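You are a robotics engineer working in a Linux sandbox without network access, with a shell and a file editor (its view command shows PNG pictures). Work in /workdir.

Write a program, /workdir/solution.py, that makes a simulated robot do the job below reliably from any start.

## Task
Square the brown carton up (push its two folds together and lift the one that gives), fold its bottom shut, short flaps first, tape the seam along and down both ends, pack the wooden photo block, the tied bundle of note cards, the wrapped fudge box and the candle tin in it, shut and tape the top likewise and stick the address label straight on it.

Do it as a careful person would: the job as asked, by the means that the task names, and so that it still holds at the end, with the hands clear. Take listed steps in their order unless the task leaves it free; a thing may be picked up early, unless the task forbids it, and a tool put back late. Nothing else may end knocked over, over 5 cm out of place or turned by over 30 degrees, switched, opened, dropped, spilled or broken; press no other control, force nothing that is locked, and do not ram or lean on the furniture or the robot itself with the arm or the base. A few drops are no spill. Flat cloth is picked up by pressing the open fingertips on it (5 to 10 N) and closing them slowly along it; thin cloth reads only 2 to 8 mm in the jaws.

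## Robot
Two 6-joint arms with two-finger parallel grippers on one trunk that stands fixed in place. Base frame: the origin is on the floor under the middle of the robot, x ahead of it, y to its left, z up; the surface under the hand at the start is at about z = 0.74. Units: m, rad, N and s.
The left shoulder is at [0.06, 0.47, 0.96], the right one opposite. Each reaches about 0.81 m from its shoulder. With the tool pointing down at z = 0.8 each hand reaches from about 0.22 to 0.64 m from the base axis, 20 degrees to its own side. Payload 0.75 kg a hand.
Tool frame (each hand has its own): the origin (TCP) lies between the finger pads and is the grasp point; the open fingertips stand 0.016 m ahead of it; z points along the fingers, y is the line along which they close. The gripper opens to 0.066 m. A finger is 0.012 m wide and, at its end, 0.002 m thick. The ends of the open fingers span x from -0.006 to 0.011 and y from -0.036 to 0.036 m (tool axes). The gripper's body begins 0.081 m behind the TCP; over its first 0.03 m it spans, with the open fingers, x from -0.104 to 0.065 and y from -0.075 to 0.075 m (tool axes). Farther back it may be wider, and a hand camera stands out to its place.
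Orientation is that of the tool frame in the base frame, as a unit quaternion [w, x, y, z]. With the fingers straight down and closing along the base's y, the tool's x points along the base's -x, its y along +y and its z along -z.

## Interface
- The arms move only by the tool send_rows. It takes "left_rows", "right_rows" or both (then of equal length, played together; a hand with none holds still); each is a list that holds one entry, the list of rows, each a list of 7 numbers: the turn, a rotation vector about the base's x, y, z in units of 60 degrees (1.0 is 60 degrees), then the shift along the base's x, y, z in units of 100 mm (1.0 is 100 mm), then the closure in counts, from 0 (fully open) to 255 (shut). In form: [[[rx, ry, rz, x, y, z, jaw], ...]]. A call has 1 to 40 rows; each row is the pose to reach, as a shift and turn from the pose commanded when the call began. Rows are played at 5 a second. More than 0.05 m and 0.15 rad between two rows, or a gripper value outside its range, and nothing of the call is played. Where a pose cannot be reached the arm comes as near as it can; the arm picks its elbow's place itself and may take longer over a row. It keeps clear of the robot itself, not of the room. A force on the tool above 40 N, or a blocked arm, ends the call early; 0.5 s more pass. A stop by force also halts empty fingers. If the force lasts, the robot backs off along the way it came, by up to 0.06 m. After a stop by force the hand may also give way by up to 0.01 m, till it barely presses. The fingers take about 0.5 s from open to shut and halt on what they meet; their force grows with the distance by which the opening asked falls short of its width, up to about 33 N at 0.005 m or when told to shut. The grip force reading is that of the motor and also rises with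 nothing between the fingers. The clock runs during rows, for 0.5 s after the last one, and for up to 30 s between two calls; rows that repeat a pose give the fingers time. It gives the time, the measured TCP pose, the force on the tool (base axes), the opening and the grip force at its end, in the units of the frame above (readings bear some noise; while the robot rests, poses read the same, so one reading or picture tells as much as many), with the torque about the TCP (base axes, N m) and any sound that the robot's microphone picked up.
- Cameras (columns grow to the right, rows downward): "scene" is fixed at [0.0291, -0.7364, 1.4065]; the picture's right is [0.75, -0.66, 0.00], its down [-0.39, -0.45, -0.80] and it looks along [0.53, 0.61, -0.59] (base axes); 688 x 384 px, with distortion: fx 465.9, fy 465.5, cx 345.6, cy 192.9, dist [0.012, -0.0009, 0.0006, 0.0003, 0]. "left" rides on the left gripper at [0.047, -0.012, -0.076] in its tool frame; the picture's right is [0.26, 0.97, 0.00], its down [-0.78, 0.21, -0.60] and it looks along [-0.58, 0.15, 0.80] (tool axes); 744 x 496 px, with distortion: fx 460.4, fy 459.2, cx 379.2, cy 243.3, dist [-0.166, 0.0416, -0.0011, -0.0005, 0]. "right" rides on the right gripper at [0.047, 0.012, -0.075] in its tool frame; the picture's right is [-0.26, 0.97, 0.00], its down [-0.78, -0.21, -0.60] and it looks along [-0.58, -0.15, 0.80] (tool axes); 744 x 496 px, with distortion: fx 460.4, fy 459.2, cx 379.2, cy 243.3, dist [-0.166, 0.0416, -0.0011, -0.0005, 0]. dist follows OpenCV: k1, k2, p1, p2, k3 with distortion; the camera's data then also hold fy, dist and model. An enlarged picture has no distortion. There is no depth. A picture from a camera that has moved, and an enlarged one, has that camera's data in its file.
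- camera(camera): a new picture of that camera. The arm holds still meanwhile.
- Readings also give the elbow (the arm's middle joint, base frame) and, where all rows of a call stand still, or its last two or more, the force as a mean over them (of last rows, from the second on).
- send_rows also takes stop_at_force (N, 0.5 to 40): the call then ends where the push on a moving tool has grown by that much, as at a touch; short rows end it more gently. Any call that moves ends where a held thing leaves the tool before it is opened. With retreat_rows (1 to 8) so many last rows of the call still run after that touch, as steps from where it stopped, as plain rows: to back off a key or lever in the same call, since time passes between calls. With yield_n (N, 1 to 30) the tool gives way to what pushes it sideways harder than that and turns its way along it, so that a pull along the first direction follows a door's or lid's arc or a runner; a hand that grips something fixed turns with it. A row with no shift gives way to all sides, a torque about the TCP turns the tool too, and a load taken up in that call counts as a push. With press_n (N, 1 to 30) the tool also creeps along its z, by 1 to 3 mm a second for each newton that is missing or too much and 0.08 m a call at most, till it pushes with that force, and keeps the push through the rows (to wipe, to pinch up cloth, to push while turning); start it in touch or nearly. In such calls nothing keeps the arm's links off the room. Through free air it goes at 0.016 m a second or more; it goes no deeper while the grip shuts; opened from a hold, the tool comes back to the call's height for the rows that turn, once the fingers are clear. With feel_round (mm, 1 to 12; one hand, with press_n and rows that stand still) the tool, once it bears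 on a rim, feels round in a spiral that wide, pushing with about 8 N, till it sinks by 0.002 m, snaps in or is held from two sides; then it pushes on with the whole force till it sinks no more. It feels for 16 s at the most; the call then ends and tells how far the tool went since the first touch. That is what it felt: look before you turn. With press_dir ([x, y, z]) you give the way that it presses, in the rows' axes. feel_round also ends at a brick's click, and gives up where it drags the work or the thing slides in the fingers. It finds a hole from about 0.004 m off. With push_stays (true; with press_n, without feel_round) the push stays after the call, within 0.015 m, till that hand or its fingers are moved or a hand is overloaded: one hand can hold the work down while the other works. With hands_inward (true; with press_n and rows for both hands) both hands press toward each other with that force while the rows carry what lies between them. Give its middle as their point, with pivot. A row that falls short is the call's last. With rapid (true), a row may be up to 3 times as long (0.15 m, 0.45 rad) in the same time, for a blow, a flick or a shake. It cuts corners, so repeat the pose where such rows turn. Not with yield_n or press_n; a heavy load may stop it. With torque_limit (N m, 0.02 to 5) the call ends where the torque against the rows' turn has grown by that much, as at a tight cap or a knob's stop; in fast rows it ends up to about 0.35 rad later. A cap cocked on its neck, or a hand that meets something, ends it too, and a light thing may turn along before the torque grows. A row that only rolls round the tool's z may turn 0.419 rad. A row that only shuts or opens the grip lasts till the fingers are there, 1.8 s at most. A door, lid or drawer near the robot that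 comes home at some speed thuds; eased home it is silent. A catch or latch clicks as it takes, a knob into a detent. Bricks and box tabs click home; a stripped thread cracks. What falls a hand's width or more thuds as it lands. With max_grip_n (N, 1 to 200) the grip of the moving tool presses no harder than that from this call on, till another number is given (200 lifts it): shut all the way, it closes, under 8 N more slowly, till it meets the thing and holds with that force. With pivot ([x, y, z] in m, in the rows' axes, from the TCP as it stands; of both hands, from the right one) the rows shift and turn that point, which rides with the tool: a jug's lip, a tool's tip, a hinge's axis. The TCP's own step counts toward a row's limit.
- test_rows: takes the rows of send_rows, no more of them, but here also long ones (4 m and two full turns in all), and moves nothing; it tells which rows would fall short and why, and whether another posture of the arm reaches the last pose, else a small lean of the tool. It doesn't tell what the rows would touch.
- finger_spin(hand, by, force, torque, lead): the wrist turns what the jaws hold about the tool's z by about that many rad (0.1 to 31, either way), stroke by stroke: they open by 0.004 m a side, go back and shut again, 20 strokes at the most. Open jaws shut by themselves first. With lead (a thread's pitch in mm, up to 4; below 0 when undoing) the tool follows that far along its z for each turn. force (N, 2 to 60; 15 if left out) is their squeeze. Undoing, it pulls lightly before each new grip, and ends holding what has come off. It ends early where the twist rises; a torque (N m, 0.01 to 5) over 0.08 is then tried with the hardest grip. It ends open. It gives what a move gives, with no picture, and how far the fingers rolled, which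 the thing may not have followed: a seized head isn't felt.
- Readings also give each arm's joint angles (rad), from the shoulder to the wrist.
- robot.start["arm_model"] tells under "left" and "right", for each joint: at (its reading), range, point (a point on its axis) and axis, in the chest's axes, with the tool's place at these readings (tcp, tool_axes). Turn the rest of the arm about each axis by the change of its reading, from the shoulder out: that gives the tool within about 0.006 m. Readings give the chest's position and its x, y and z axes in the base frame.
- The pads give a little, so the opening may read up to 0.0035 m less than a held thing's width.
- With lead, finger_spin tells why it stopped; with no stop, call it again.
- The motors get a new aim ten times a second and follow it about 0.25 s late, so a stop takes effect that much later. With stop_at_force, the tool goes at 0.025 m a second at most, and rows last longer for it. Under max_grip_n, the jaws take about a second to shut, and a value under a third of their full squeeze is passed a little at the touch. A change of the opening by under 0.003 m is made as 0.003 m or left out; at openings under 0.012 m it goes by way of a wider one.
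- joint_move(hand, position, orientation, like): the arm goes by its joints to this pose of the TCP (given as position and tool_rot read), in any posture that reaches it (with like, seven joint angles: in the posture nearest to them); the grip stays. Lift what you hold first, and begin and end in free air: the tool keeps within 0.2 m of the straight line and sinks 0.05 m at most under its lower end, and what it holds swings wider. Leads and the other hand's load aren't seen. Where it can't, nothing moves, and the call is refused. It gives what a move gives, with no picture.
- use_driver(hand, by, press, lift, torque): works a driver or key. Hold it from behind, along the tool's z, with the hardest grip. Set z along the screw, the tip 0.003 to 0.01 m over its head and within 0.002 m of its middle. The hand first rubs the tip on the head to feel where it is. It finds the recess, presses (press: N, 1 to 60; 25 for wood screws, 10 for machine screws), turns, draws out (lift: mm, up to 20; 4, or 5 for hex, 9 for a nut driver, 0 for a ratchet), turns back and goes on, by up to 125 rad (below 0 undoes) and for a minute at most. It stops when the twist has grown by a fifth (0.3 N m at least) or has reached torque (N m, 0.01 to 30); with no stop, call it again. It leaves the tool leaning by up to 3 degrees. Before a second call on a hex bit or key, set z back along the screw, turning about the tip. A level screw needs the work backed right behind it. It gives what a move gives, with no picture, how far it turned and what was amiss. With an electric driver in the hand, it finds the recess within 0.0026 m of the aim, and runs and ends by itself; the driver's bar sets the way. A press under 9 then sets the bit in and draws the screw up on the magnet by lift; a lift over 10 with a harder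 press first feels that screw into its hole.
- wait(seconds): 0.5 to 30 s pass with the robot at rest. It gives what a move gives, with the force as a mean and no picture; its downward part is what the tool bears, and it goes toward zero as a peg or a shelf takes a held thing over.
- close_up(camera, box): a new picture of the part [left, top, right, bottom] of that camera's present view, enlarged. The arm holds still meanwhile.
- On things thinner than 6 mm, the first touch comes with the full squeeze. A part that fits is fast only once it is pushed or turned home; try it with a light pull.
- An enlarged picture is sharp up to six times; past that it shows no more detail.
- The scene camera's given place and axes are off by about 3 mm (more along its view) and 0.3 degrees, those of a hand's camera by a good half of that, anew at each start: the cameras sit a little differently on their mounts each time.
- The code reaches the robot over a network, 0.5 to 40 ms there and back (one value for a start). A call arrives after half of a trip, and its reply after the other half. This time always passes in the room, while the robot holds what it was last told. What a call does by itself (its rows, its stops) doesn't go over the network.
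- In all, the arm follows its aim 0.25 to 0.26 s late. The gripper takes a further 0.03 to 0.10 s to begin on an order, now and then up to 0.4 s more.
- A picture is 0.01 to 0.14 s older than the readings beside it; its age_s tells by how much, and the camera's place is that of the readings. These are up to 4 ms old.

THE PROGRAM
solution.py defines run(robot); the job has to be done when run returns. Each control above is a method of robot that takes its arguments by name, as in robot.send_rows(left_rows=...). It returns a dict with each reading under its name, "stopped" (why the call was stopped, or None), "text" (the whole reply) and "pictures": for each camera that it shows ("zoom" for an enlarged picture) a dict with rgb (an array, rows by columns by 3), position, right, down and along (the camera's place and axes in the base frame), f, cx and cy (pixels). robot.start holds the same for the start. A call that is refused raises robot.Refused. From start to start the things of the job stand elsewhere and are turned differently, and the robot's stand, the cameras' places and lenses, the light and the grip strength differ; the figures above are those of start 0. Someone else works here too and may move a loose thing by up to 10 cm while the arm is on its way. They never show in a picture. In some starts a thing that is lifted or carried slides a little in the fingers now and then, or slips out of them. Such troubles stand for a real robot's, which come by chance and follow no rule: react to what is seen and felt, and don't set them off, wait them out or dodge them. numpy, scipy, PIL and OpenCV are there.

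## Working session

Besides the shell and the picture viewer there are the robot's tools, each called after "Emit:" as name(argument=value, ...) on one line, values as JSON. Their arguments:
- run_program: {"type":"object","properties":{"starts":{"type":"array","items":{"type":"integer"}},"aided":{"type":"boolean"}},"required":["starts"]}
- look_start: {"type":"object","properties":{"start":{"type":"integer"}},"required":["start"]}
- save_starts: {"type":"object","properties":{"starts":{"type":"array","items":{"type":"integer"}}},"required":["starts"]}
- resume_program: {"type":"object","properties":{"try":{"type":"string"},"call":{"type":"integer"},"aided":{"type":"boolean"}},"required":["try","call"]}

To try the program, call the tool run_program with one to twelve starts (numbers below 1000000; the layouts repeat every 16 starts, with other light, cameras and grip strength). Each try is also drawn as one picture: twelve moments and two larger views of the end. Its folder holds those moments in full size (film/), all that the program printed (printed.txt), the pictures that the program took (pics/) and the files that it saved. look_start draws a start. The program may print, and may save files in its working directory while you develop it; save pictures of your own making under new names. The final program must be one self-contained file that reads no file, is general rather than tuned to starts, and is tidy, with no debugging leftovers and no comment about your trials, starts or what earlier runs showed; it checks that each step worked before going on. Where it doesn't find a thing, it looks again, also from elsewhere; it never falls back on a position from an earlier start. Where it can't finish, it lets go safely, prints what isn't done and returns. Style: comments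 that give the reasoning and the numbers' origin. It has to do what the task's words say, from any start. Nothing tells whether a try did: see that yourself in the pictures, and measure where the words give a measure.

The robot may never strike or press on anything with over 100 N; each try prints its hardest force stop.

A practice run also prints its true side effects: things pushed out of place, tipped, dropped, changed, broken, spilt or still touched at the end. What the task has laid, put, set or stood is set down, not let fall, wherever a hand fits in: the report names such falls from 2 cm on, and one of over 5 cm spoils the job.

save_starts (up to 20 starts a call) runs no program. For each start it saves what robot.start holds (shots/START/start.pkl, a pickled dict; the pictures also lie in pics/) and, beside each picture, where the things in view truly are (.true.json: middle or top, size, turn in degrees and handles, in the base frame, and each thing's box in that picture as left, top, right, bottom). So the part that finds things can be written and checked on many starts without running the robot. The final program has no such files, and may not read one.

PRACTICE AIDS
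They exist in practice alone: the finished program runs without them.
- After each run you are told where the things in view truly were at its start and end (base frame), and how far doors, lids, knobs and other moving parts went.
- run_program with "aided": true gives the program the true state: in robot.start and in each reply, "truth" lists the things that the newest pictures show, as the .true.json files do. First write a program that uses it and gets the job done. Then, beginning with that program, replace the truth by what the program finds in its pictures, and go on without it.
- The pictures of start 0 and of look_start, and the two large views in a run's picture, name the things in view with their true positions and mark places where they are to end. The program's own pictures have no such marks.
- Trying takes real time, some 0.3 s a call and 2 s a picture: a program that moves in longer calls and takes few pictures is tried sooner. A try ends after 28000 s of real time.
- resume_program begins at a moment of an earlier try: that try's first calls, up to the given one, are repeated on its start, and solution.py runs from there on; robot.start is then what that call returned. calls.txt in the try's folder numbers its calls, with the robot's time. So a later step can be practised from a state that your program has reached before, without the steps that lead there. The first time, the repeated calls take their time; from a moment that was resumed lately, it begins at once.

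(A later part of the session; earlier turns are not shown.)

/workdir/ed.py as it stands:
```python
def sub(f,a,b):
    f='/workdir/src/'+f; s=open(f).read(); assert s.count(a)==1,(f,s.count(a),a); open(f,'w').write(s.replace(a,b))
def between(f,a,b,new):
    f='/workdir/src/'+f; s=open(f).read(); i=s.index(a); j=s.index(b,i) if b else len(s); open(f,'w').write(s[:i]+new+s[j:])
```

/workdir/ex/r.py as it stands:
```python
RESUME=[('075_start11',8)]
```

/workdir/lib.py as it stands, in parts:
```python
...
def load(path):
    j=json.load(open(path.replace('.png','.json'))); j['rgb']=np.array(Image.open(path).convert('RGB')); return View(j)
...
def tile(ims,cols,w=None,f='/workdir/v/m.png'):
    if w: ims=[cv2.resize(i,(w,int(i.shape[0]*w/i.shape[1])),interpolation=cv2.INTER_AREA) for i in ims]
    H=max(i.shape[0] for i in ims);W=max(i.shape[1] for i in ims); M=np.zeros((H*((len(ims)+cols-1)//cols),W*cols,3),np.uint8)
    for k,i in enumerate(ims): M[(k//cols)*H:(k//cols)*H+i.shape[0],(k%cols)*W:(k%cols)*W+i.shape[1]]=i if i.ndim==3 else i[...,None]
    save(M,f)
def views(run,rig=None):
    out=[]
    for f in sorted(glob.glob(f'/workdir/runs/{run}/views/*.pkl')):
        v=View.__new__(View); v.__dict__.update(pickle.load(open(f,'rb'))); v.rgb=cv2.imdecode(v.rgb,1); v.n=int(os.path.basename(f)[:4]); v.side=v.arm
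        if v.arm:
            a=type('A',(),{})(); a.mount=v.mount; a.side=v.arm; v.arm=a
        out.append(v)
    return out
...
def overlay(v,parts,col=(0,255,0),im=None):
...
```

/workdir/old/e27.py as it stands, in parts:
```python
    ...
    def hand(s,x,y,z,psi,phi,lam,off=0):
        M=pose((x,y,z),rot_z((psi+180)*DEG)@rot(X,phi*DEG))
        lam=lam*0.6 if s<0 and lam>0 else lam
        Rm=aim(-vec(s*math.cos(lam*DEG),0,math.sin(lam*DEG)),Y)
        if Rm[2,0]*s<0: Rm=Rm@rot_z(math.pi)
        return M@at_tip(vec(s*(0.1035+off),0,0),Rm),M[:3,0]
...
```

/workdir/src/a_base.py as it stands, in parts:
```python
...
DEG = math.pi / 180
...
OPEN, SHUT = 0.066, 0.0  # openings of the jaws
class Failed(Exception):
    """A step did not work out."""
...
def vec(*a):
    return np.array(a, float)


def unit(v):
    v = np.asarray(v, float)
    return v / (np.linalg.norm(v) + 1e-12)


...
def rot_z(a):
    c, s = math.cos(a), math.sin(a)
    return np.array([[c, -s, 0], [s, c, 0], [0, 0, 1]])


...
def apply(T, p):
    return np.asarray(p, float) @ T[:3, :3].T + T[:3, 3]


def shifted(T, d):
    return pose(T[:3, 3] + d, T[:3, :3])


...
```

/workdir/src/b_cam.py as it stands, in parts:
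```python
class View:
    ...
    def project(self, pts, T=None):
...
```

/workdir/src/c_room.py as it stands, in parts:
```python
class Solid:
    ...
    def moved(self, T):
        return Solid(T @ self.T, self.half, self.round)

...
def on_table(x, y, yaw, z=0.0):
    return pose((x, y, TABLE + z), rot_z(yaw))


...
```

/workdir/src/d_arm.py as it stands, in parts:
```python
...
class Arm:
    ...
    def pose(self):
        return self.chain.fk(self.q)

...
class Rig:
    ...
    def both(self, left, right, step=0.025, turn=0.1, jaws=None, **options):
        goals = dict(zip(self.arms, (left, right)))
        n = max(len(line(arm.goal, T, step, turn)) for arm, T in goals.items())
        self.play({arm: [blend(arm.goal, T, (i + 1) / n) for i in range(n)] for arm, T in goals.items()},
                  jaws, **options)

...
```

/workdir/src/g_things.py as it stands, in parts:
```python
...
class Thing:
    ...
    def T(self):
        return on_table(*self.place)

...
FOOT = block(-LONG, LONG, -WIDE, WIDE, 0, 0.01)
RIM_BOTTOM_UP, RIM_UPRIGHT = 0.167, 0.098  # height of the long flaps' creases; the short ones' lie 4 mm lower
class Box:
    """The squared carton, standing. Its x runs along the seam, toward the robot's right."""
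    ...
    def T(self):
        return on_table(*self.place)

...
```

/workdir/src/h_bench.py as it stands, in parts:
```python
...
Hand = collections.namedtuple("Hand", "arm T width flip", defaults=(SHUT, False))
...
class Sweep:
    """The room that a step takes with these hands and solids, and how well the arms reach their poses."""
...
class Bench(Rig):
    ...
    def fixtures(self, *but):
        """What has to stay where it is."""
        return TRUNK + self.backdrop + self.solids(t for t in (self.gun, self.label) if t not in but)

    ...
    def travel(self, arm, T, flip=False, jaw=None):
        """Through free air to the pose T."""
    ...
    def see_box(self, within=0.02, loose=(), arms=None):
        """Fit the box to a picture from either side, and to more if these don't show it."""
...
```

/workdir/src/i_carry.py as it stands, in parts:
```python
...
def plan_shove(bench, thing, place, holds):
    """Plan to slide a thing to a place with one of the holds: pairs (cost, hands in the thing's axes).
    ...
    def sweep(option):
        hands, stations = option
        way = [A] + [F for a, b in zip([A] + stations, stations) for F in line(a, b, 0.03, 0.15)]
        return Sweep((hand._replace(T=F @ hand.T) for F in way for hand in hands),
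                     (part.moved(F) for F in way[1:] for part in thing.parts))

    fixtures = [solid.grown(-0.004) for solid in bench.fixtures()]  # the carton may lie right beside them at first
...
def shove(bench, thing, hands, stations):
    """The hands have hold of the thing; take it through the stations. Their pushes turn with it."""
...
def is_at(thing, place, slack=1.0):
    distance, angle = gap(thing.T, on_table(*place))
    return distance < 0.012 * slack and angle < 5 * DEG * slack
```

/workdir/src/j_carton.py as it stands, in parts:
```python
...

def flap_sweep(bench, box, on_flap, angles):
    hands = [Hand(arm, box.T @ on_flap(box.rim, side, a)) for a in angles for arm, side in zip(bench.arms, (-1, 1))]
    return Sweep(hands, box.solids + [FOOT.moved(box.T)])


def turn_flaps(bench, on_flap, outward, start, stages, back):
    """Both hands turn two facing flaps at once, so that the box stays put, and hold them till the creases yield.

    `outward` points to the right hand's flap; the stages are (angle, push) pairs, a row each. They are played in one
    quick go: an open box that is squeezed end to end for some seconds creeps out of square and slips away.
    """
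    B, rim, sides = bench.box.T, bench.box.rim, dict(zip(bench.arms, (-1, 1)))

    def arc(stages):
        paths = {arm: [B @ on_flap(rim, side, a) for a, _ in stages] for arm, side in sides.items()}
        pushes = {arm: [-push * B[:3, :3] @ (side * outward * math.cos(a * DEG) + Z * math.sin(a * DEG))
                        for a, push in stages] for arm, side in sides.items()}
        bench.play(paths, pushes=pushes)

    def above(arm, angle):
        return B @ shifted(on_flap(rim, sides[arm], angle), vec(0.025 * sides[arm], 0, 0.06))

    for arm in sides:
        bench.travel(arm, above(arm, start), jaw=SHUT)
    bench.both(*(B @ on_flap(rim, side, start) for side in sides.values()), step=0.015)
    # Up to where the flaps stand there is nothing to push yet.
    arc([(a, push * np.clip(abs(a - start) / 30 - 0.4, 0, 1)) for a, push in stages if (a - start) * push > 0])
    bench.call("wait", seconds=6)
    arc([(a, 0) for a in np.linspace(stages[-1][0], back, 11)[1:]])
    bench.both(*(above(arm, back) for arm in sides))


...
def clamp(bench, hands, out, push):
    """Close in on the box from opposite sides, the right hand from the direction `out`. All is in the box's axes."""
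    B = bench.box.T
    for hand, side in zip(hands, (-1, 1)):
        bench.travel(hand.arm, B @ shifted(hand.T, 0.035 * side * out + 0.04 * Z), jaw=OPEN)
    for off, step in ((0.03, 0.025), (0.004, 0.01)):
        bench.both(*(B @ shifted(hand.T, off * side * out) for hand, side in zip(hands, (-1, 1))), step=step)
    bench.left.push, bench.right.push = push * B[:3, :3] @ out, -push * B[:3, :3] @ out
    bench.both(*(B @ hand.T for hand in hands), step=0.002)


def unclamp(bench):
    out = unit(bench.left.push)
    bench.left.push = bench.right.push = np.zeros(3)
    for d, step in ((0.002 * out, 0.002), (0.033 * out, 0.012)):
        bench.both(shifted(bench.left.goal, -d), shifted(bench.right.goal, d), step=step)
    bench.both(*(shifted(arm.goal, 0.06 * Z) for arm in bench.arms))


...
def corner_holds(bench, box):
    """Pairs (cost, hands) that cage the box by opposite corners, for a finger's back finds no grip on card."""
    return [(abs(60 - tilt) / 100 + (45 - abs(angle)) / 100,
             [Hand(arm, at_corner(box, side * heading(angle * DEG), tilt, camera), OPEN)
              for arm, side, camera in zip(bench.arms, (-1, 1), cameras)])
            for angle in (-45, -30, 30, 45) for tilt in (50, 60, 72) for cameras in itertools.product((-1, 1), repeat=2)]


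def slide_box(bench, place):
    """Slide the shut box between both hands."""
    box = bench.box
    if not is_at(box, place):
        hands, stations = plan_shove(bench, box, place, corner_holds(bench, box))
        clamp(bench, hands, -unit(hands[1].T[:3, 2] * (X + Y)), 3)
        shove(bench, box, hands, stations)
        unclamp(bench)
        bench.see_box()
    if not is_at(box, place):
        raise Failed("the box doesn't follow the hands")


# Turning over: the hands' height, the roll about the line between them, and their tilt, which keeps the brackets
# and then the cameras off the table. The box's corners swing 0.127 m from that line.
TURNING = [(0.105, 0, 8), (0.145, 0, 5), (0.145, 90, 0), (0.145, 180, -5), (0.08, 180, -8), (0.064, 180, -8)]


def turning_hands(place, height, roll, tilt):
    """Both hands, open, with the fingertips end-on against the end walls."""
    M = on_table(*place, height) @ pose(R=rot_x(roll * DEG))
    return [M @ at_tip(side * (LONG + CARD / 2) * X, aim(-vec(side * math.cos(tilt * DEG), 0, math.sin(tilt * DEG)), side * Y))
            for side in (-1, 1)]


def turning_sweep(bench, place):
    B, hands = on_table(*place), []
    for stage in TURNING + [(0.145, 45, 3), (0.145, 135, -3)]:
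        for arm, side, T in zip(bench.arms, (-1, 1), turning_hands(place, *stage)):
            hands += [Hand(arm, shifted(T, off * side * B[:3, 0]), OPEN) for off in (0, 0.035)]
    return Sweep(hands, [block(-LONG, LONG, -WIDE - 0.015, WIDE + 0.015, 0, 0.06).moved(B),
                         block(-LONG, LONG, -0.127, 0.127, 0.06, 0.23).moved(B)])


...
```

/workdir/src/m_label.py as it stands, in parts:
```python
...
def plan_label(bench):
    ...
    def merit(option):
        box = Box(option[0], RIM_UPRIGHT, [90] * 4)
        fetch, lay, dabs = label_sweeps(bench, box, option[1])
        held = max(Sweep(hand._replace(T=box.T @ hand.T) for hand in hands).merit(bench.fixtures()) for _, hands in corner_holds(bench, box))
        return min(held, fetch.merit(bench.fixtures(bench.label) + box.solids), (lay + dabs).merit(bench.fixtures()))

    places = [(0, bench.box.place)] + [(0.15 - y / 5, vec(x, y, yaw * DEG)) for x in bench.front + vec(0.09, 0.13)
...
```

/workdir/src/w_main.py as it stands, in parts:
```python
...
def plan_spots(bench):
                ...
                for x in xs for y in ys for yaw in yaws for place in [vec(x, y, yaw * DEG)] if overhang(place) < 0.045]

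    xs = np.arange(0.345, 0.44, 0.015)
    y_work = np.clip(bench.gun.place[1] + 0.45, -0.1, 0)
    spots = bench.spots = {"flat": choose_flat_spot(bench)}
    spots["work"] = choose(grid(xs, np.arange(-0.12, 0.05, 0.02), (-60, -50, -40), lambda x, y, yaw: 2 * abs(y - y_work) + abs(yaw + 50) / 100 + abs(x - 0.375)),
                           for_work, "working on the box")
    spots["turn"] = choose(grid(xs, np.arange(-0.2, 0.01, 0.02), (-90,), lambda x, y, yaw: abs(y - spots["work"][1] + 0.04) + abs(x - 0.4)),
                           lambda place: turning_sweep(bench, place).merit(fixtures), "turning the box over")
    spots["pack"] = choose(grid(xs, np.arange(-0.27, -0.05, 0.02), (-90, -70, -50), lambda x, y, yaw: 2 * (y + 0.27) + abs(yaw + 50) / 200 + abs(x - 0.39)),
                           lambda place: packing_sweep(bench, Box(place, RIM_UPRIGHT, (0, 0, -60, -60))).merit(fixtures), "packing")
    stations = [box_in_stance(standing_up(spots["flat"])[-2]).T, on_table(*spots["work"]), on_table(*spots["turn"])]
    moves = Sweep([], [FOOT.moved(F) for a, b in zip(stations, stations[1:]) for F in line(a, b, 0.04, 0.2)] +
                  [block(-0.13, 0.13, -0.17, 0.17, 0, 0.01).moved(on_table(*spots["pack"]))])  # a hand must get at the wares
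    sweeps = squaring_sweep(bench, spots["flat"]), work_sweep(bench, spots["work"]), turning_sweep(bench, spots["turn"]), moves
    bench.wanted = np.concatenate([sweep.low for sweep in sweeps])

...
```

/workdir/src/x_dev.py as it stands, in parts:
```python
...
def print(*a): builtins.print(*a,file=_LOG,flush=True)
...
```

```bash
cd /workdir; export OMP_NUM_THREADS=1; python - <<'E'
from ed import *
sub('i_carry.py','''        return Sweep((hand._replace(T=F @ hand.T) for F in way for hand in hands),
                     (part.moved(F) for F in way[1:] for part in thing.parts))
''','''        return (Sweep(hand._replace(T=F @ shifted(hand.T, 0.045 * Z) @ pose(-0.03 * Z)) for F in (A, B) for hand in hands) +
                Sweep((hand._replace(T=F @ hand.T) for F in way for hand in hands),
                      (part.moved(F) for F in way[1:] for part in thing.parts)))
''')
between('j_carton.py','def flap_sweep(','def turn_flaps(','''OFF_FLAP = pose(-0.07 * Z)  # the hands come and go along their own axes, which lean away from the flaps


def flap_sweep(bench, box, on_flap, angles):
    """The hands come at the first of the angles."""
    hands = [Hand(arm, box.T @ on_flap(box.rim, side, a)) for a in angles for arm, side in zip(bench.arms, (-1, 1))]
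    return Sweep(hands + [hand._replace(T=hand.T @ OFF_FLAP) for hand in hands[:2]], box.solids + [FOOT.moved(box.T)])


''')
sub('j_carton.py','''    def above(arm, angle):
        return B @ shifted(on_flap(rim, sides[arm], angle), vec(0.025 * sides[arm], 0, 0.06))

    for arm in sides:
        bench.travel(arm, above(arm, start), jaw=SHUT)
''','''    for arm, side in sides.items():
        bench.travel(arm, B @ on_flap(rim, side, start) @ OFF_FLAP, jaw=SHUT)
''')
sub('j_carton.py','''    bench.both(*(above(arm, back) for arm in sides))''','''    bench.both(*(arm.goal @ OFF_FLAP for arm in sides))''')
sub('j_carton.py','''B @ shifted(hand.T, 0.035 * side * out + 0.04 * Z), jaw=OPEN)
    for off, step in ((0.03, 0.025), (0.004, 0.01)):''','''B @ shifted(hand.T, 0.018 * side * out + 0.05 * Z), jaw=OPEN)
    for off, step in ((0.018, 0.02), (0.004, 0.007)):''')
sub('j_carton.py','''(0.033 * out, 0.012))''','''(0.016 * out, 0.008))''')
sub('j_carton.py','''for off in (0, 0.035)]''','''for off in (0, 0.02)]''')
between('j_carton.py','def slide_box(','# Turning over: the hands','''def slide_box(bench, place):
    """Slide the shut box between both hands; in stages, if no one hold is within reach all the way."""
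    box = bench.box
    for _ in range(4):
        if is_at(box, place):
            return
        try:
            hands, stations = plan_shove(bench, box, place, corner_holds(bench, box))
        except NoRoom:
            hands, stations = plan_shove(bench, box, (box.place + place) / 2, corner_holds(bench, box))
        clamp(bench, hands, -unit(hands[1].T[:3, 2] * (X + Y)), 3)
        shove(bench, box, hands, stations)
        unclamp(bench)
        bench.see_box()
    if not is_at(box, place):
        raise Failed("the box doesn't follow the hands")


def caging_merit(bench, box):
    return max(Sweep(hand._replace(T=box.T @ hand.T) for hand in hands).merit(bench.fixtures())
               for _, hands in corner_holds(bench, box))


''')
sub('m_label.py','''        held = max(Sweep(hand._replace(T=box.T @ hand.T) for hand in hands).merit(bench.fixtures()) for _, hands in corner_holds(bench, box))
        return min(held, fetch.merit(bench.fixtures(bench.label) + box.solids), (lay + dabs).merit(bench.fixtures()))
''','''        value = min(fetch.merit(bench.fixtures(bench.label) + box.solids), (lay + dabs).merit(bench.fixtures()))
        return value if value <= 0 or option[0] is bench.box.place else min(value, caging_merit(bench, box))
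''')
sub('w_main.py','''lambda place: turning_sweep(bench, place).merit(fixtures), "turning the box over")''','''lambda place: min(turning_sweep(bench, place).merit(fixtures), caging_merit(bench, Box(place, RIM_BOTTOM_UP))),
                           "turning the box over")''')
E
echo "RESUME=[('077_start11',12)]" > ex/r.py; ./build.sh ex/r.py; (./dall.sh $(seq 0 15) > v/dry.txt 2>&1 &)
```

```text
(no output)
```

Emit:
resume_program(try="077_start11", call=580, aided=true)

```text
start 11: the program ran to its end; ended at 1761 s after 161 calls; force stops 0; side effects: none; picture: runs/078_start11/film.png
truly, at the start (base frame, m): brown carton middle [0.48, -0.063, 0.742], turned -69.0 degrees; wooden photo block middle [0.357, 0.183, 0.752], turned -88.0 degrees; brown carton inside top [0.441, -0.078, 0.813], turned -69.0 degrees; tied bundle of note cards middle [0.498, 0.123, 0.75], turned -100.0 degrees; wrapped fudge box middle [0.344, 0.267, 0.757], turned 54.0 degrees; candle tin middle [0.491, 0.306, 0.757], turned -110.0 degrees; address label middle [0.602, 0.214, 0.815], turned -98.0 degrees; brown carton left bottom flap middle [0.395, -0.064, 0.748], turned to 0.0 degrees (shut 90.0, open 0.0); brown carton front bottom flap middle [0.402, -0.093, 0.742], turned to 0.0 degrees (shut 90.0, open 0.0); brown carton left wall middle [0.469, -0.035, 0.748], turned to 2.0 degrees (shut 90.0, open 0.0); label feeder middle [0.628, 0.21, 0.777], turned -98.0 degrees; brown carton back bottom flap middle [0.452, -0.224, 0.751], turned to 0.0 degrees (shut 90.0, open 0.0); brown carton back wall middle [0.53, -0.194, 0.751], turned to 178.0 degrees (shut 90.0, open 0.0); brown carton left top flap middle [0.544, -0.007, 0.748], turned to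 0.0 degrees (shut 90.0, open 0.0); brown carton front top flap middle [0.559, -0.034, 0.742], turned to 0.0 degrees (shut 90.0, open 0.0)
truly, at the end (base frame, m): address label middle [0.391, -0.074, 0.84], turned -140.0 degrees; red tape gun middle [0.5, -0.399, 0.769], turned 14.0 degrees
truly, parts that move: brown carton left bottom flap turns from 90 (shut) to 0 (open) degrees: 0 at the start, 0 to 90 on the way, 89.7 at the end; brown carton front bottom flap turns from 90 (shut) to 0 (open) degrees: 0 at the start, 0 to 90.3 on the way, 90 at the end; brown carton left wall turns from 90 (shut) to 0 (open) degrees: 2 at the start, 2 to 88.1 on the way, 88.1 at the end; brown carton back bottom flap turns from 90 (shut) to 0 (open) degrees: 0 at the start, 0 to 90.3 on the way, 90 at the end; brown carton back wall turns from 90 (shut) to 0 (open) degrees: 178 at the start, 91.9 to 178 on the way, 91.9 at the end; brown carton left top flap turns from 90 (shut) to 0 (open) degrees: 0 at the start, 0 to 148.3 on the way, 90 at the end; brown carton front top flap turns from 90 (shut) to 0 (open) degrees: 0 at the start, -107.2 to 90.3 on the way, 90.3 at the end; brown carton right wall turns from 90 (shut) to 0 (open) degrees: 88 at the start, 88 to 88.1 on the way, 88.1 at the end
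```

```bash
cd /workdir; cut -c1-200 runs/078_start11/out.txt; grep -v "flat'" v/dry.txt
```

```text
[597]   saw box [ 0.395 -0.062] [-52.  91.  88.  89. -61. -54.] sup 0.85 err [ 4.4 -1. ] 0.1 | bb=90 bt=-60 fb=90 ft=-62 lb=90 lt=88 lw=88 rb=90 rt=89 @find<see_box<fold_short_flaps
[617]   saw box [ 0.389 -0.067] [-47.  92.  87.  90.  47.  46.] sup 0.93 err [ 4.8 -0.1] 0.7 | bb=90 bt=47 fb=90 ft=46 lb=90 lt=88 lw=88 rb=90 rt=89 @find<see_box<fold_long_flaps
[618] spy  [  0.384  -0.067 -48.   ] bb=90 bt=47 fb=90 ft=46 lb=90 lt=88 lw=88 rb=90 rt=89
   shut_flaps done, cpu 8
== mark 13 call 618 t 1472
[621]   saw tape gun [ 0.647 -0.405 14.606] sup 0.94 col 2.59 err [ 0.8 -2.2] -0.4 @confirm<take_gun<tape_once
[626]   right holds tape gun w=0.023
[633]   saw box [ 0.387 -0.066] [-48.  92.  86.  91.  48.  47.] sup 0.92 err [3.1 1.2] 0.5 | bb=90 bt=47 fb=90 ft=46 lb=90 lt=88 lw=88 rb=90 rt=89 @find<see_box<lay_tape
[637] ! ['heard: rip'] @ roll_tape<lay_tape
[640] ! ['heard: snap, rip'] @ roll_tape<lay_tape
[643] ! ['heard: rip'] @ roll_tape<lay_tape
[662] ! ['heard: snap'] @ roll_tape<lay_tape
[683]   saw box [ 0.393 -0.073] [-47.  92.  90.  90.  90.  90.] sup 0.77 err [ 9.2 -5.8] 1.2 | bb=90 bt=90 fb=90 ft=90 lb=90 lt=90 lw=88 rb=90 rt=90 @find<see_box<check_tape
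[689] spy  [  0.384  -0.067 -48.   ] bb=90 bt=90 fb=90 ft=90 lb=90 lt=90 lw=88 rb=90 rt=90
   tape_seam done, cpu 5
== mark 14 call 689 t 1663
[694]   saw address label [ 0.601  0.217 -8.477] sup 0.96 col 1.12 err [-0.8  2.7] -0.5 @confirm<take_label<stick_label
[738] spy  [  0.384  -0.067 -48.   ] bb=90 bt=90 fb=90 ft=90 lb=90 lt=90 lw=88 rb=90 rt=90
   stick_label done, cpu 1
== mark 15 call 738 t 1753
[741] spy  [  0.384  -0.067 -48.   ] bb=90 bt=90 fb=90 ft=90 lb=90 lt=90 lw=88 rb=90 rt=90
   park done, cpu 0
== mark 16 call 741 t 1760
END
layout 0
    calls 522 rows 4054 pics 56 picks 12 cpu 35
layout 2
    calls 533 rows 4143 pics 57 picks 13 cpu 29
layout 4
    calls 519 rows 4080 pics 56 picks 12 cpu 29
layout 6
    calls 544 rows 4174 pics 58 picks 14 cpu 28
layout 8
    calls 508 rows 3928 pics 54 picks 12 cpu 24
layout 10
   right box 0.003  @travel:144<pick_up:32<move_ware:71
   right box -0.001  @pick_up:35<move_ware:71<pack:52
    calls 524 rows 3998 pics 55 picks 13 cpu 23
layout 12
    calls 543 rows 4167 pics 58 picks 14 cpu 29
layout 14
    calls 525 rows 4080 pics 55 picks 13 cpu 36
layout 1
    calls 525 rows 4017 pics 55 picks 13 cpu 34
layout 3
   right feeder 0.001  @put_down:51<move_ware:74<move_aside:104
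   right feeder 0.002  @put_down:53<move_ware:74<move_aside:104
   right feeder 0.002  @put_down:58<move_ware:74<move_aside:104
   right backdrop -0.005  @move_gun:115<take_gun:107<tape_once:196
   right backdrop -0.005  @move_gun:115<return_gun:123<tape_once:198
    calls 544 rows 4187 pics 58 picks 14 cpu 31
layout 5
    calls 511 rows 3994 pics 54 picks 12 cpu 26
layout 7
    calls 522 rows 4077 pics 55 picks 13 cpu 26
layout 9
    calls 533 rows 4139 pics 57 picks 13 cpu 30
layout 11
   right gun 0.008  @change_stance:123<square_up:138
    calls 516 rows 3846 pics 53 picks 13 cpu 33
layout 13
    calls 523 rows 4029 pics 55 picks 13 cpu 31
layout 15
    calls 514 rows 3970 pics 53 picks 13 cpu 26
```

View /workdir/runs/078_start11/film.png

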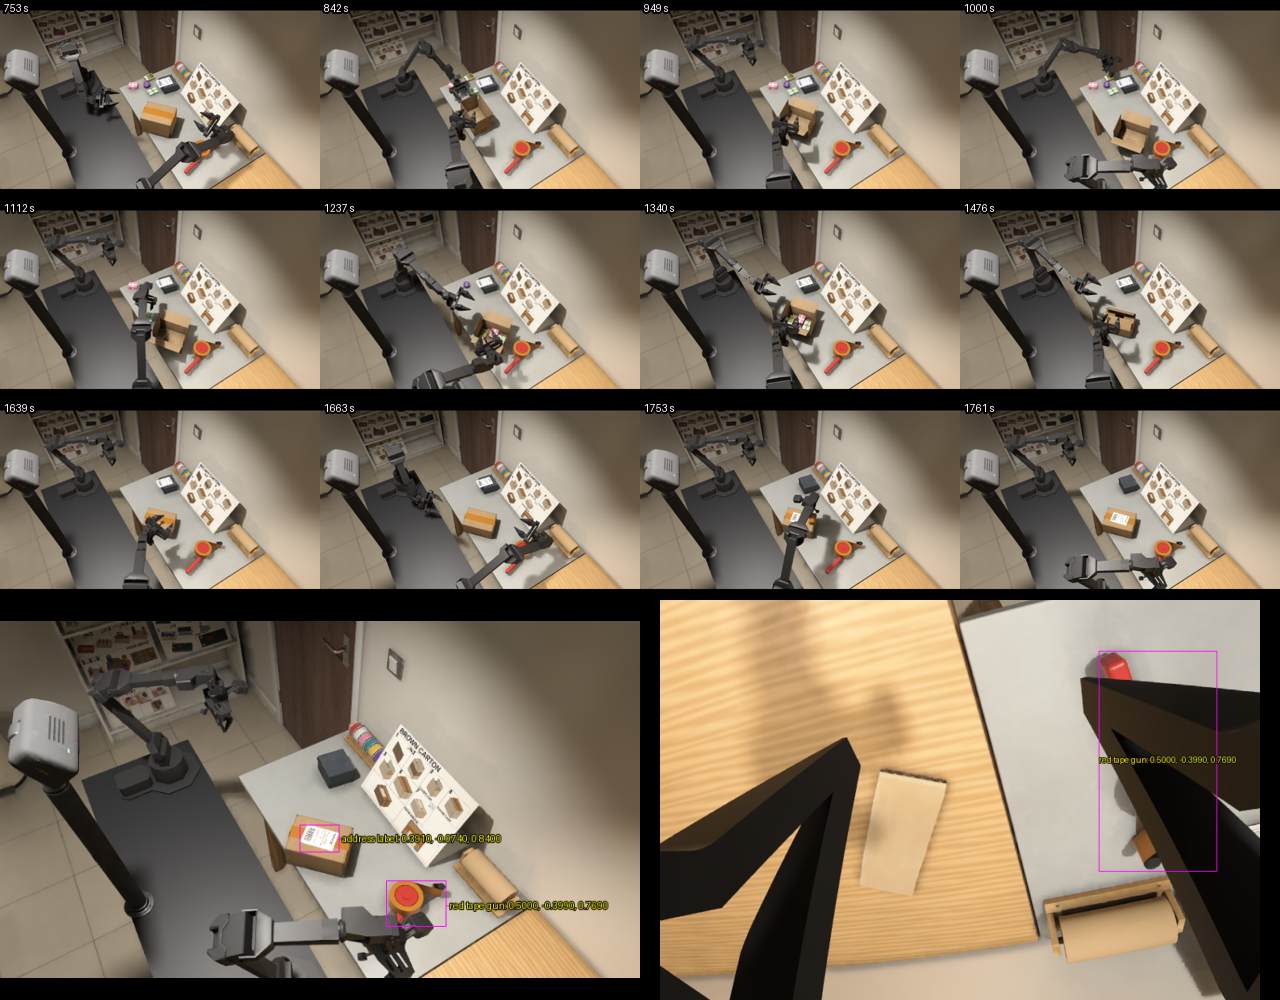

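```bash
cd /workdir; export OMP_NUM_THREADS=1; python - <<'E'
from lib import *
V=[v for v in views('078_start11') if 675<=v.n<=690 and v.side]
print([(v.n,v.side) for v in V])
b=Box((0.393,-0.073,-47*DEG),RIM_UPRIGHT); b.taped=True
tile([overlay(v,b.solids) for v in V],2,700)
E
cat gl.py | head -20; python gl.py 078_start11 634 668
```

```text
[(681, 'right'), (683, 'left'), (685, 'left'), (688, 'right')]
# gun truth in the hand and roller in the box: gl.py run from to
from lib import *
run=sys.argv[1] if sys.argv[1]!='-' else last(); a,b=int(sys.argv[2]),int(sys.argv[3])
B=None
for n,name,w,kw,arms,tr in pickle.load(open(f'runs/{run}/log.pkl','rb')):
    T={t['name']:t for t in tr or []}
    if 'brown carton inside' in T:
        t=T['brown carton inside']; y=t['yaw']*DEG
        if math.cos(y+50*DEG)<0: y+=math.pi
        B=pose(t['top'],rot_z(y))
    if a<=n<=b and 'red tape gun' in T:
        g=T['red tape gun']; P,Gl,F,wd=arms[1]; G=P@inv(GUN_GRIP)
        c=apply(inv(G),g['centre'])-(-0.1455,0.0475,GUN_AXIS); h=apply(inv(G),g['handles'][0])-(-0.2388,0.031,GUN_AXIS)
        u=inv(B)[:3,:3]@G[:3,0]
        print(n,w.split('<')[0][:9],'c',np.round(c*1e3).astype(int),'h',np.round(h*1e3).astype(int),'tilt',g['tilt'],'| roller',np.round(apply(inv(B)@G,ROLLER)*1e3).astype(int),'goal',np.round(apply(inv(B)@Gl@inv(GUN_GRIP),ROLLER)*1e3).astype(int),f'sl {math.degrees(math.atan2(-u[0],-u[2])):.0f}','box',np.round(B[:2,3]*1e3).astype(int),f'{place_of(B)[2]/DEG:.0f}')
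634 lay_tape c [7 0 5] h [7 1 4] tilt 89 | roller [202   6  50] goal [203   6  52] sl 0 box [384 -67] -48
635 lay_tape c [7 0 5] h [6 1 4] tilt 89 | roller [202   6  50] goal [203   6  52] sl 0 box [384 -67] -48
636 roll_tape c [7 0 5] h [6 1 4] tilt 89 | roller [141   3  35] goal [141   4  37] sl 25 box [384 -67] -48
637 roll_tape c [6 4 5] h [ 7 -4  4] tilt 89 | roller [111   2  37] goal [117   4  37] sl 26 box [384 -67] -48
638 roll_tape c [5 6 5] h [ 7 -5  4] tilt 89 | roller [107   3  37] goal [112   4  37] sl 26 box [384 -67] -48
639 roll_tape c [5 8 5] h [ 8 -7  4] tilt 89 | roller [101   1  58] goal [108   4  62] sl 26 box [384 -67] -48
640 roll_tape c [4 9 4] h [ 8 -8  5] tilt 89 | roller [96  0 84] goal [103   4  90] sl 26 box [384 -67] -48
641 roll_tape c [10  2  4] h [10  0  5] tilt 90 | roller [114   2 110] goal [117   4 114] sl 25 box [384 -67] -48
642 roll_tape c [10  2  4] h [10 -1  6] tilt 91 | roller [ 95   3 110] goal [ 96   4 114] sl 20 box [384 -67] -48
643 roll_tape c [10  0  5] h [9 0 5] tilt 91 | roller [100   7 107] goal [ 96   4 104] sl 20 box [384 -67] -48
644 roll_tape c [10  0  4] h [10  2  6] tilt 91 | roller [100   4 106] goal [ 96   4 106] sl 19 box [384 -67] -48
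645 roll_tape c [10  0  4] h [10  1  5] tilt 90 | roller [ 64   3 107] goal [ 61   4 106] sl 10 box [384 -67] -48
646 roll_tape c [11  0  5] h [10  2  4] tilt 90 | roller [ 34   2 108] goal [ 31   3 107] sl 3 box [384 -67] -48
647 lay_tape c [11  1  5] h [10  2  4] tilt 90 | roller [ 34   2 108] goal [ 31   3 107] sl 3 box [384 -67] -48
648 lay_tape c [11  1  5] h [10  2  5] tilt 90 | roller [ 33   2 108] goal [ 31   3 107] sl 3 box [384 -67] -48
649 lay_tape c [11  1  5] h [10  2  5] tilt 90 | roller [ 33   2 108] goal [ 31   3 107] sl 3 box [384 -67] -48
650 lay_tape c [10  0  5] h [10  2  5] tilt 90 | roller [ 33   2 108] goal [ 31   3 107] sl 3 box [384 -67] -48
651 roll_tape c [10  1  5] h [10  1  4] tilt 90 | roller [ -6   7 109] goal [ -9   3 108] sl -12 box [384 -67] -48
652 roll_tape c [10  2  5] h [10  1  3] tilt 89 | roller [-46   4 109] goal [-49   3 109] sl -31 box [384 -67] -48
653 roll_tape c [10  3  5] h [10  0  2] tilt 89 | roller [-92   3 105] goal [-93   2 109] sl -54 box [384 -67] -48
654 roll_tape c [10  2  5] h [10  2  2] tilt 89 | roller [-123    2  103] goal [-123    2  105] sl -58 box [384 -67] -48
655 roll_tape c [10  2  5] h [10  1  2] tilt 89 | roller [-123    2   88] goal [-123    2   88] sl -58 box [384 -67] -48
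656 roll_tape c [11  1  6] h [10  3  1] tilt 90 | roller [-109    5   89] goal [-114    2   88] sl -60 box [384 -67] -48
657 roll_tape c [11  1  5] h [10  2  2] tilt 90 | roller [-109    4   90] goal [-110    2   88] sl -59 box [384 -67] -48
658 roll_tape c [10  2  6] h [9 1 0] tilt 91 | roller [-110   10   86] goal [-109    2   64] sl -61 box [384 -67] -48
659 roll_tape c [10  0  7] h [10  3  0] tilt 89 | roller [-107    3   43] goal [-110    2   39] sl -57 box [384 -67] -48
660 roll_tape c [11 -1  7] h [10  5  0] tilt 88 | roller [-102    3   41] goal [-107    2   41] sl -52 box [384 -67] -48
661 roll_tape c [12 -3  6] h [10  7  0] tilt 88 | roller [-96   3  40] goal [-103    2   41] sl -48 box [384 -67] -48
662 roll_tape c [11 -2  6] h [10  7  1] tilt 88 | roller [-96   3  43] goal [-97   2  41] sl -44 box [384 -67] -48
663 roll_tape c [12 -3  6] h [10  7  0] tilt 88 | roller [-139    1   41] goal [-139    2   42] sl -38 box [384 -67] -48
664 roll_tape c [11 -2  5] h [10  5  3] tilt 88 | roller [-159    0  125] goal [-159    2  132] sl -15 box [384 -67] -48
665 lay_tape c [12 -1  4] h [10  6  3] tilt 88 | roller [-159   -1  125] goal [-159    2  132] sl -15 box [384 -67] -48
666 park c [11 -1  5] h [11  6  2] tilt 88 | roller [-159   -1  125] goal [-159    2  132] sl -15 box [384 -67] -48
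667 park c [11 -1  4] h [10  6  2] tilt 88 | roller [-159   -1  125] goal [-159    2  132] sl -15 box [384 -67] -48
668 roll_tape c [11  2  3] h [10  3  4] tilt 90 | roller [-48   1 177] goal [-49   3 182] sl -0 box [384 -67] -48
```

View /workdir/v/m.png

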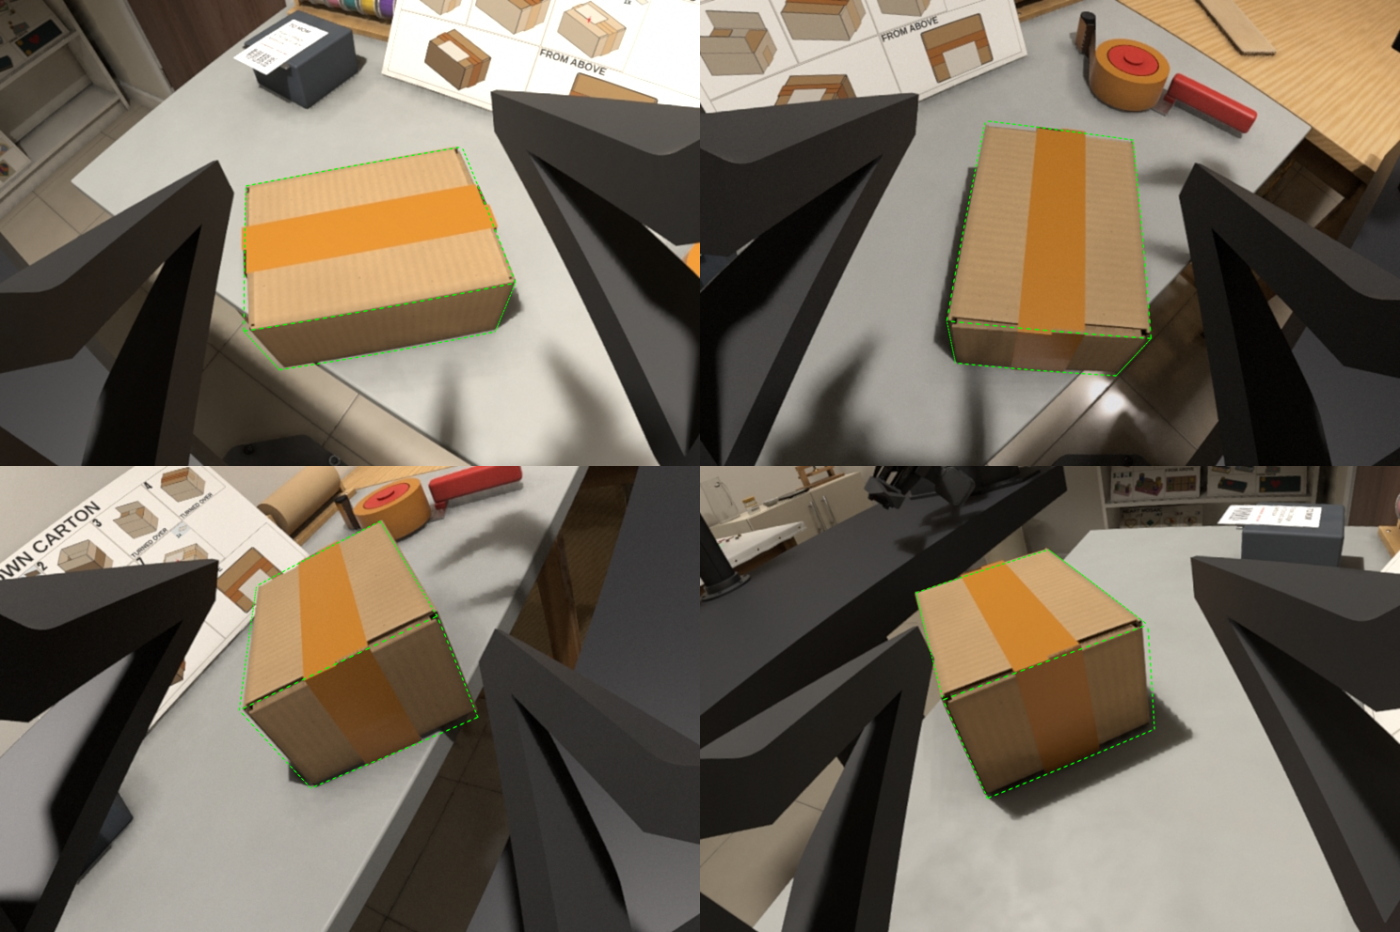

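```bash
cd /workdir; export OMP_NUM_THREADS=1; python gl.py 075_start11 243 270; python - <<'E'
from lib import *
for run,a,b in(('075_start11',245,251),('078_start11',636,642)):
  for n,name,w,kw,arms,tr in pickle.load(open(f'runs/{run}/log.pkl','rb')):
    if a<=n<=b: print(n,np.round(arms[1][2]@rot_z(-48*DEG),1),arms[1][3])
E
```

```text
243 roll_tape c [8 0 6] h [8 0 7] tilt 90 | roller [138   2 -49] goal [140   4 -47] sl 25 box [381 -66] -48
244 roll_tape c [7 5 7] h [ 8 -2  6] tilt 89 | roller [111   3 -48] goal [116   4 -47] sl 26 box [381 -66] -48
245 roll_tape c [7 5 7] h [ 8 -3  6] tilt 89 | roller [110   3 -48] goal [112   4 -47] sl 26 box [381 -66] -48
246 roll_tape c [6 6 7] h [ 8 -5  7] tilt 90 | roller [104   3 -26] goal [110   4 -22] sl 26 box [381 -66] -48
247 roll_tape c [6 7 6] h [ 9 -6  6] tilt 89 | roller [101   2   1] goal [105   4   6] sl 26 box [381 -66] -48
248 roll_tape c [10  2  5] h [11 -1  8] tilt 91 | roller [114   3  26] goal [116   4  30] sl 25 box [381 -66] -48
249 roll_tape c [10  2  5] h [11 -1  8] tilt 91 | roller [94  3 26] goal [95  4 30] sl 20 box [381 -66] -48
250 roll_tape c [10  1  6] h [10  1  6] tilt 91 | roller [97  7 23] goal [95  4 20] sl 20 box [382 -66] -48
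251 roll_tape c [10  0  6] h [10  1  7] tilt 90 | roller [98  6 23] goal [95  4 22] sl 20 box [381 -66] -48
252 roll_tape c [11  0  7] h [10  2  6] tilt 90 | roller [65  5 24] goal [60  5 23] sl 10 box [381 -66] -48
253 roll_tape c [10  0  6] h [9 2 6] tilt 90 | roller [35  4 24] goal [30  5 23] sl 3 box [381 -66] -48
254 lay_tape c [11  1  7] h [10  2  6] tilt 90 | roller [35  5 25] goal [30  5 23] sl 3 box [381 -66] -48
255 lay_tape c [11  0  6] h [10  2  6] tilt 90 | roller [34  5 25] goal [30  5 23] sl 2 box [381 -66] -48
256 lay_tape c [11  1  6] h [10  2  6] tilt 90 | roller [34  5 25] goal [30  5 23] sl 2 box [381 -66] -48
257 lay_tape c [11  1  6] h [10  1  6] tilt 90 | roller [32  7 24] goal [29  8 23] sl 2 box [380 -69] -48
258 roll_tape c [10  1  6] h [10  2  5] tilt 90 | roller [-7 11 26] goal [-11   8  24] sl -12 box [380 -69] -48
259 roll_tape c [10  3  7] h [10  1  4] tilt 89 | roller [-47   8  25] goal [-51   7  25] sl -31 box [380 -69] -49
260 roll_tape c [10  3  7] h [10  0  4] tilt 89 | roller [-94   6  21] goal [-95   6  25] sl -54 box [380 -69] -49
261 roll_tape c [11  2  6] h [11  1  3] tilt 89 | roller [-125    5   18] goal [-125    6   21] sl -57 box [380 -69] -49
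262 roll_tape c [11  2  7] h [10  1  3] tilt 90 | roller [-126    6    2] goal [-125    6    4] sl -57 box [380 -69] -49
263 roll_tape c [11  1  7] h [11  2  4] tilt 89 | roller [-115    9    3] goal [-119    7    4] sl -59 box [382 -70] -48
264 roll_tape c [11  1  7] h [11  3  4] tilt 90 | roller [-115    9    3] goal [-117    8    4] sl -59 box [382 -71] -48
265 roll_tape c [11  0  7] h [10  3  3] tilt 90 | roller [-115    9  -15] goal [-116    7  -20] sl -59 box [383 -71] -48
266 roll_tape c [11  0  6] h [10  3  3] tilt 90 | roller [-114    8  -41] goal [-115    7  -45] sl -57 box [383 -71] -48
267 roll_tape c [11  0  7] h [10  5  3] tilt 89 | roller [-110    8  -44] goal [-114    7  -43] sl -51 box [383 -71] -48
268 roll_tape c [12 -2  7] h [11  6  3] tilt 89 | roller [-103    9  -44] goal [-111    7  -43] sl -47 box [383 -71] -48
269 roll_tape c [12 -2  7] h [11  7  4] tilt 89 | roller [-104    7  -41] goal [-106    8  -43] sl -44 box [383 -72] -48
270 roll_tape c [12 -3  7] h [10  7  3] tilt 89 | roller [-144    8  -43] goal [-145    8  -42] sl -38 box [383 -72] -48
245 [ 9.2  4.7 -6.6] 0.0225
246 [ 4.6 -0.3 -8.2] 0.0231
247 [ 6.1 -0.4 -9.2] 0.0234
248 [-0.1  0.3 -8.1] 0.0217
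249 [ 3.1  5.8 -4.7] 0.0217
250 [2.6 1.8 7.2] 0.0217
251 [1.1 2.  1. ] 0.0217
636 [-2.6 -4.5 -1.3] 0.0218
637 [ 7.   3.3 -7.5] 0.0227
638 [ 8.2  5.1 -7.8] 0.023
639 [ 7.3  4.4 -9.5] 0.0235
640 [ 6.7  3.4 -8. ] 0.0239
641 [ 0.2 -0.1 -8.4] 0.0217
642 [ 3.2  5.8 -6.6] 0.0217
```

```bash
cd /workdir; export OMP_NUM_THREADS=1; python - <<'E'
from lib import *
V=[v for v in views('078_start11') if 675<=v.n<=690 and v.side]
def crop(v,p,r=110):
    u=v.project(np.array([p]))[0].astype(int); a=v.rgb[max(0,u[1]-r):u[1]+r,max(0,u[0]-r):u[0]+r]; return cv2.resize(a,None,fx=3,fy=3,interpolation=cv2.INTER_CUBIC)
B=on_table(0.389,-0.068,-48*DEG)
V2=[v for v in views('075_start11') if 290<=v.n<=295 and v.side]
tile([crop(V[3],apply(B,(0.1,0,0.07))),crop(V[0],apply(B,(0.1,0,0.1))),crop(V[2],apply(B,(-0.1,0,0.07))),crop(V2[-1],apply(B,(0.1,0,0.15)))],2)
E
sed -n 636,646p runs/078_start11/calls.txt | cut -c1-200
```

```text
636 1543.0 s send_rows
637 1544.3 s send_rows
638 1545.1 s send_rows
639 1546.4 s send_rows
640 1547.8 s send_rows
641 1549.1 s send_rows
642 1550.7 s send_rows
643 1551.6 s send_rows
644 1552.4 s send_rows
645 1554.7 s send_rows
646 1556.7 s send_rows
```

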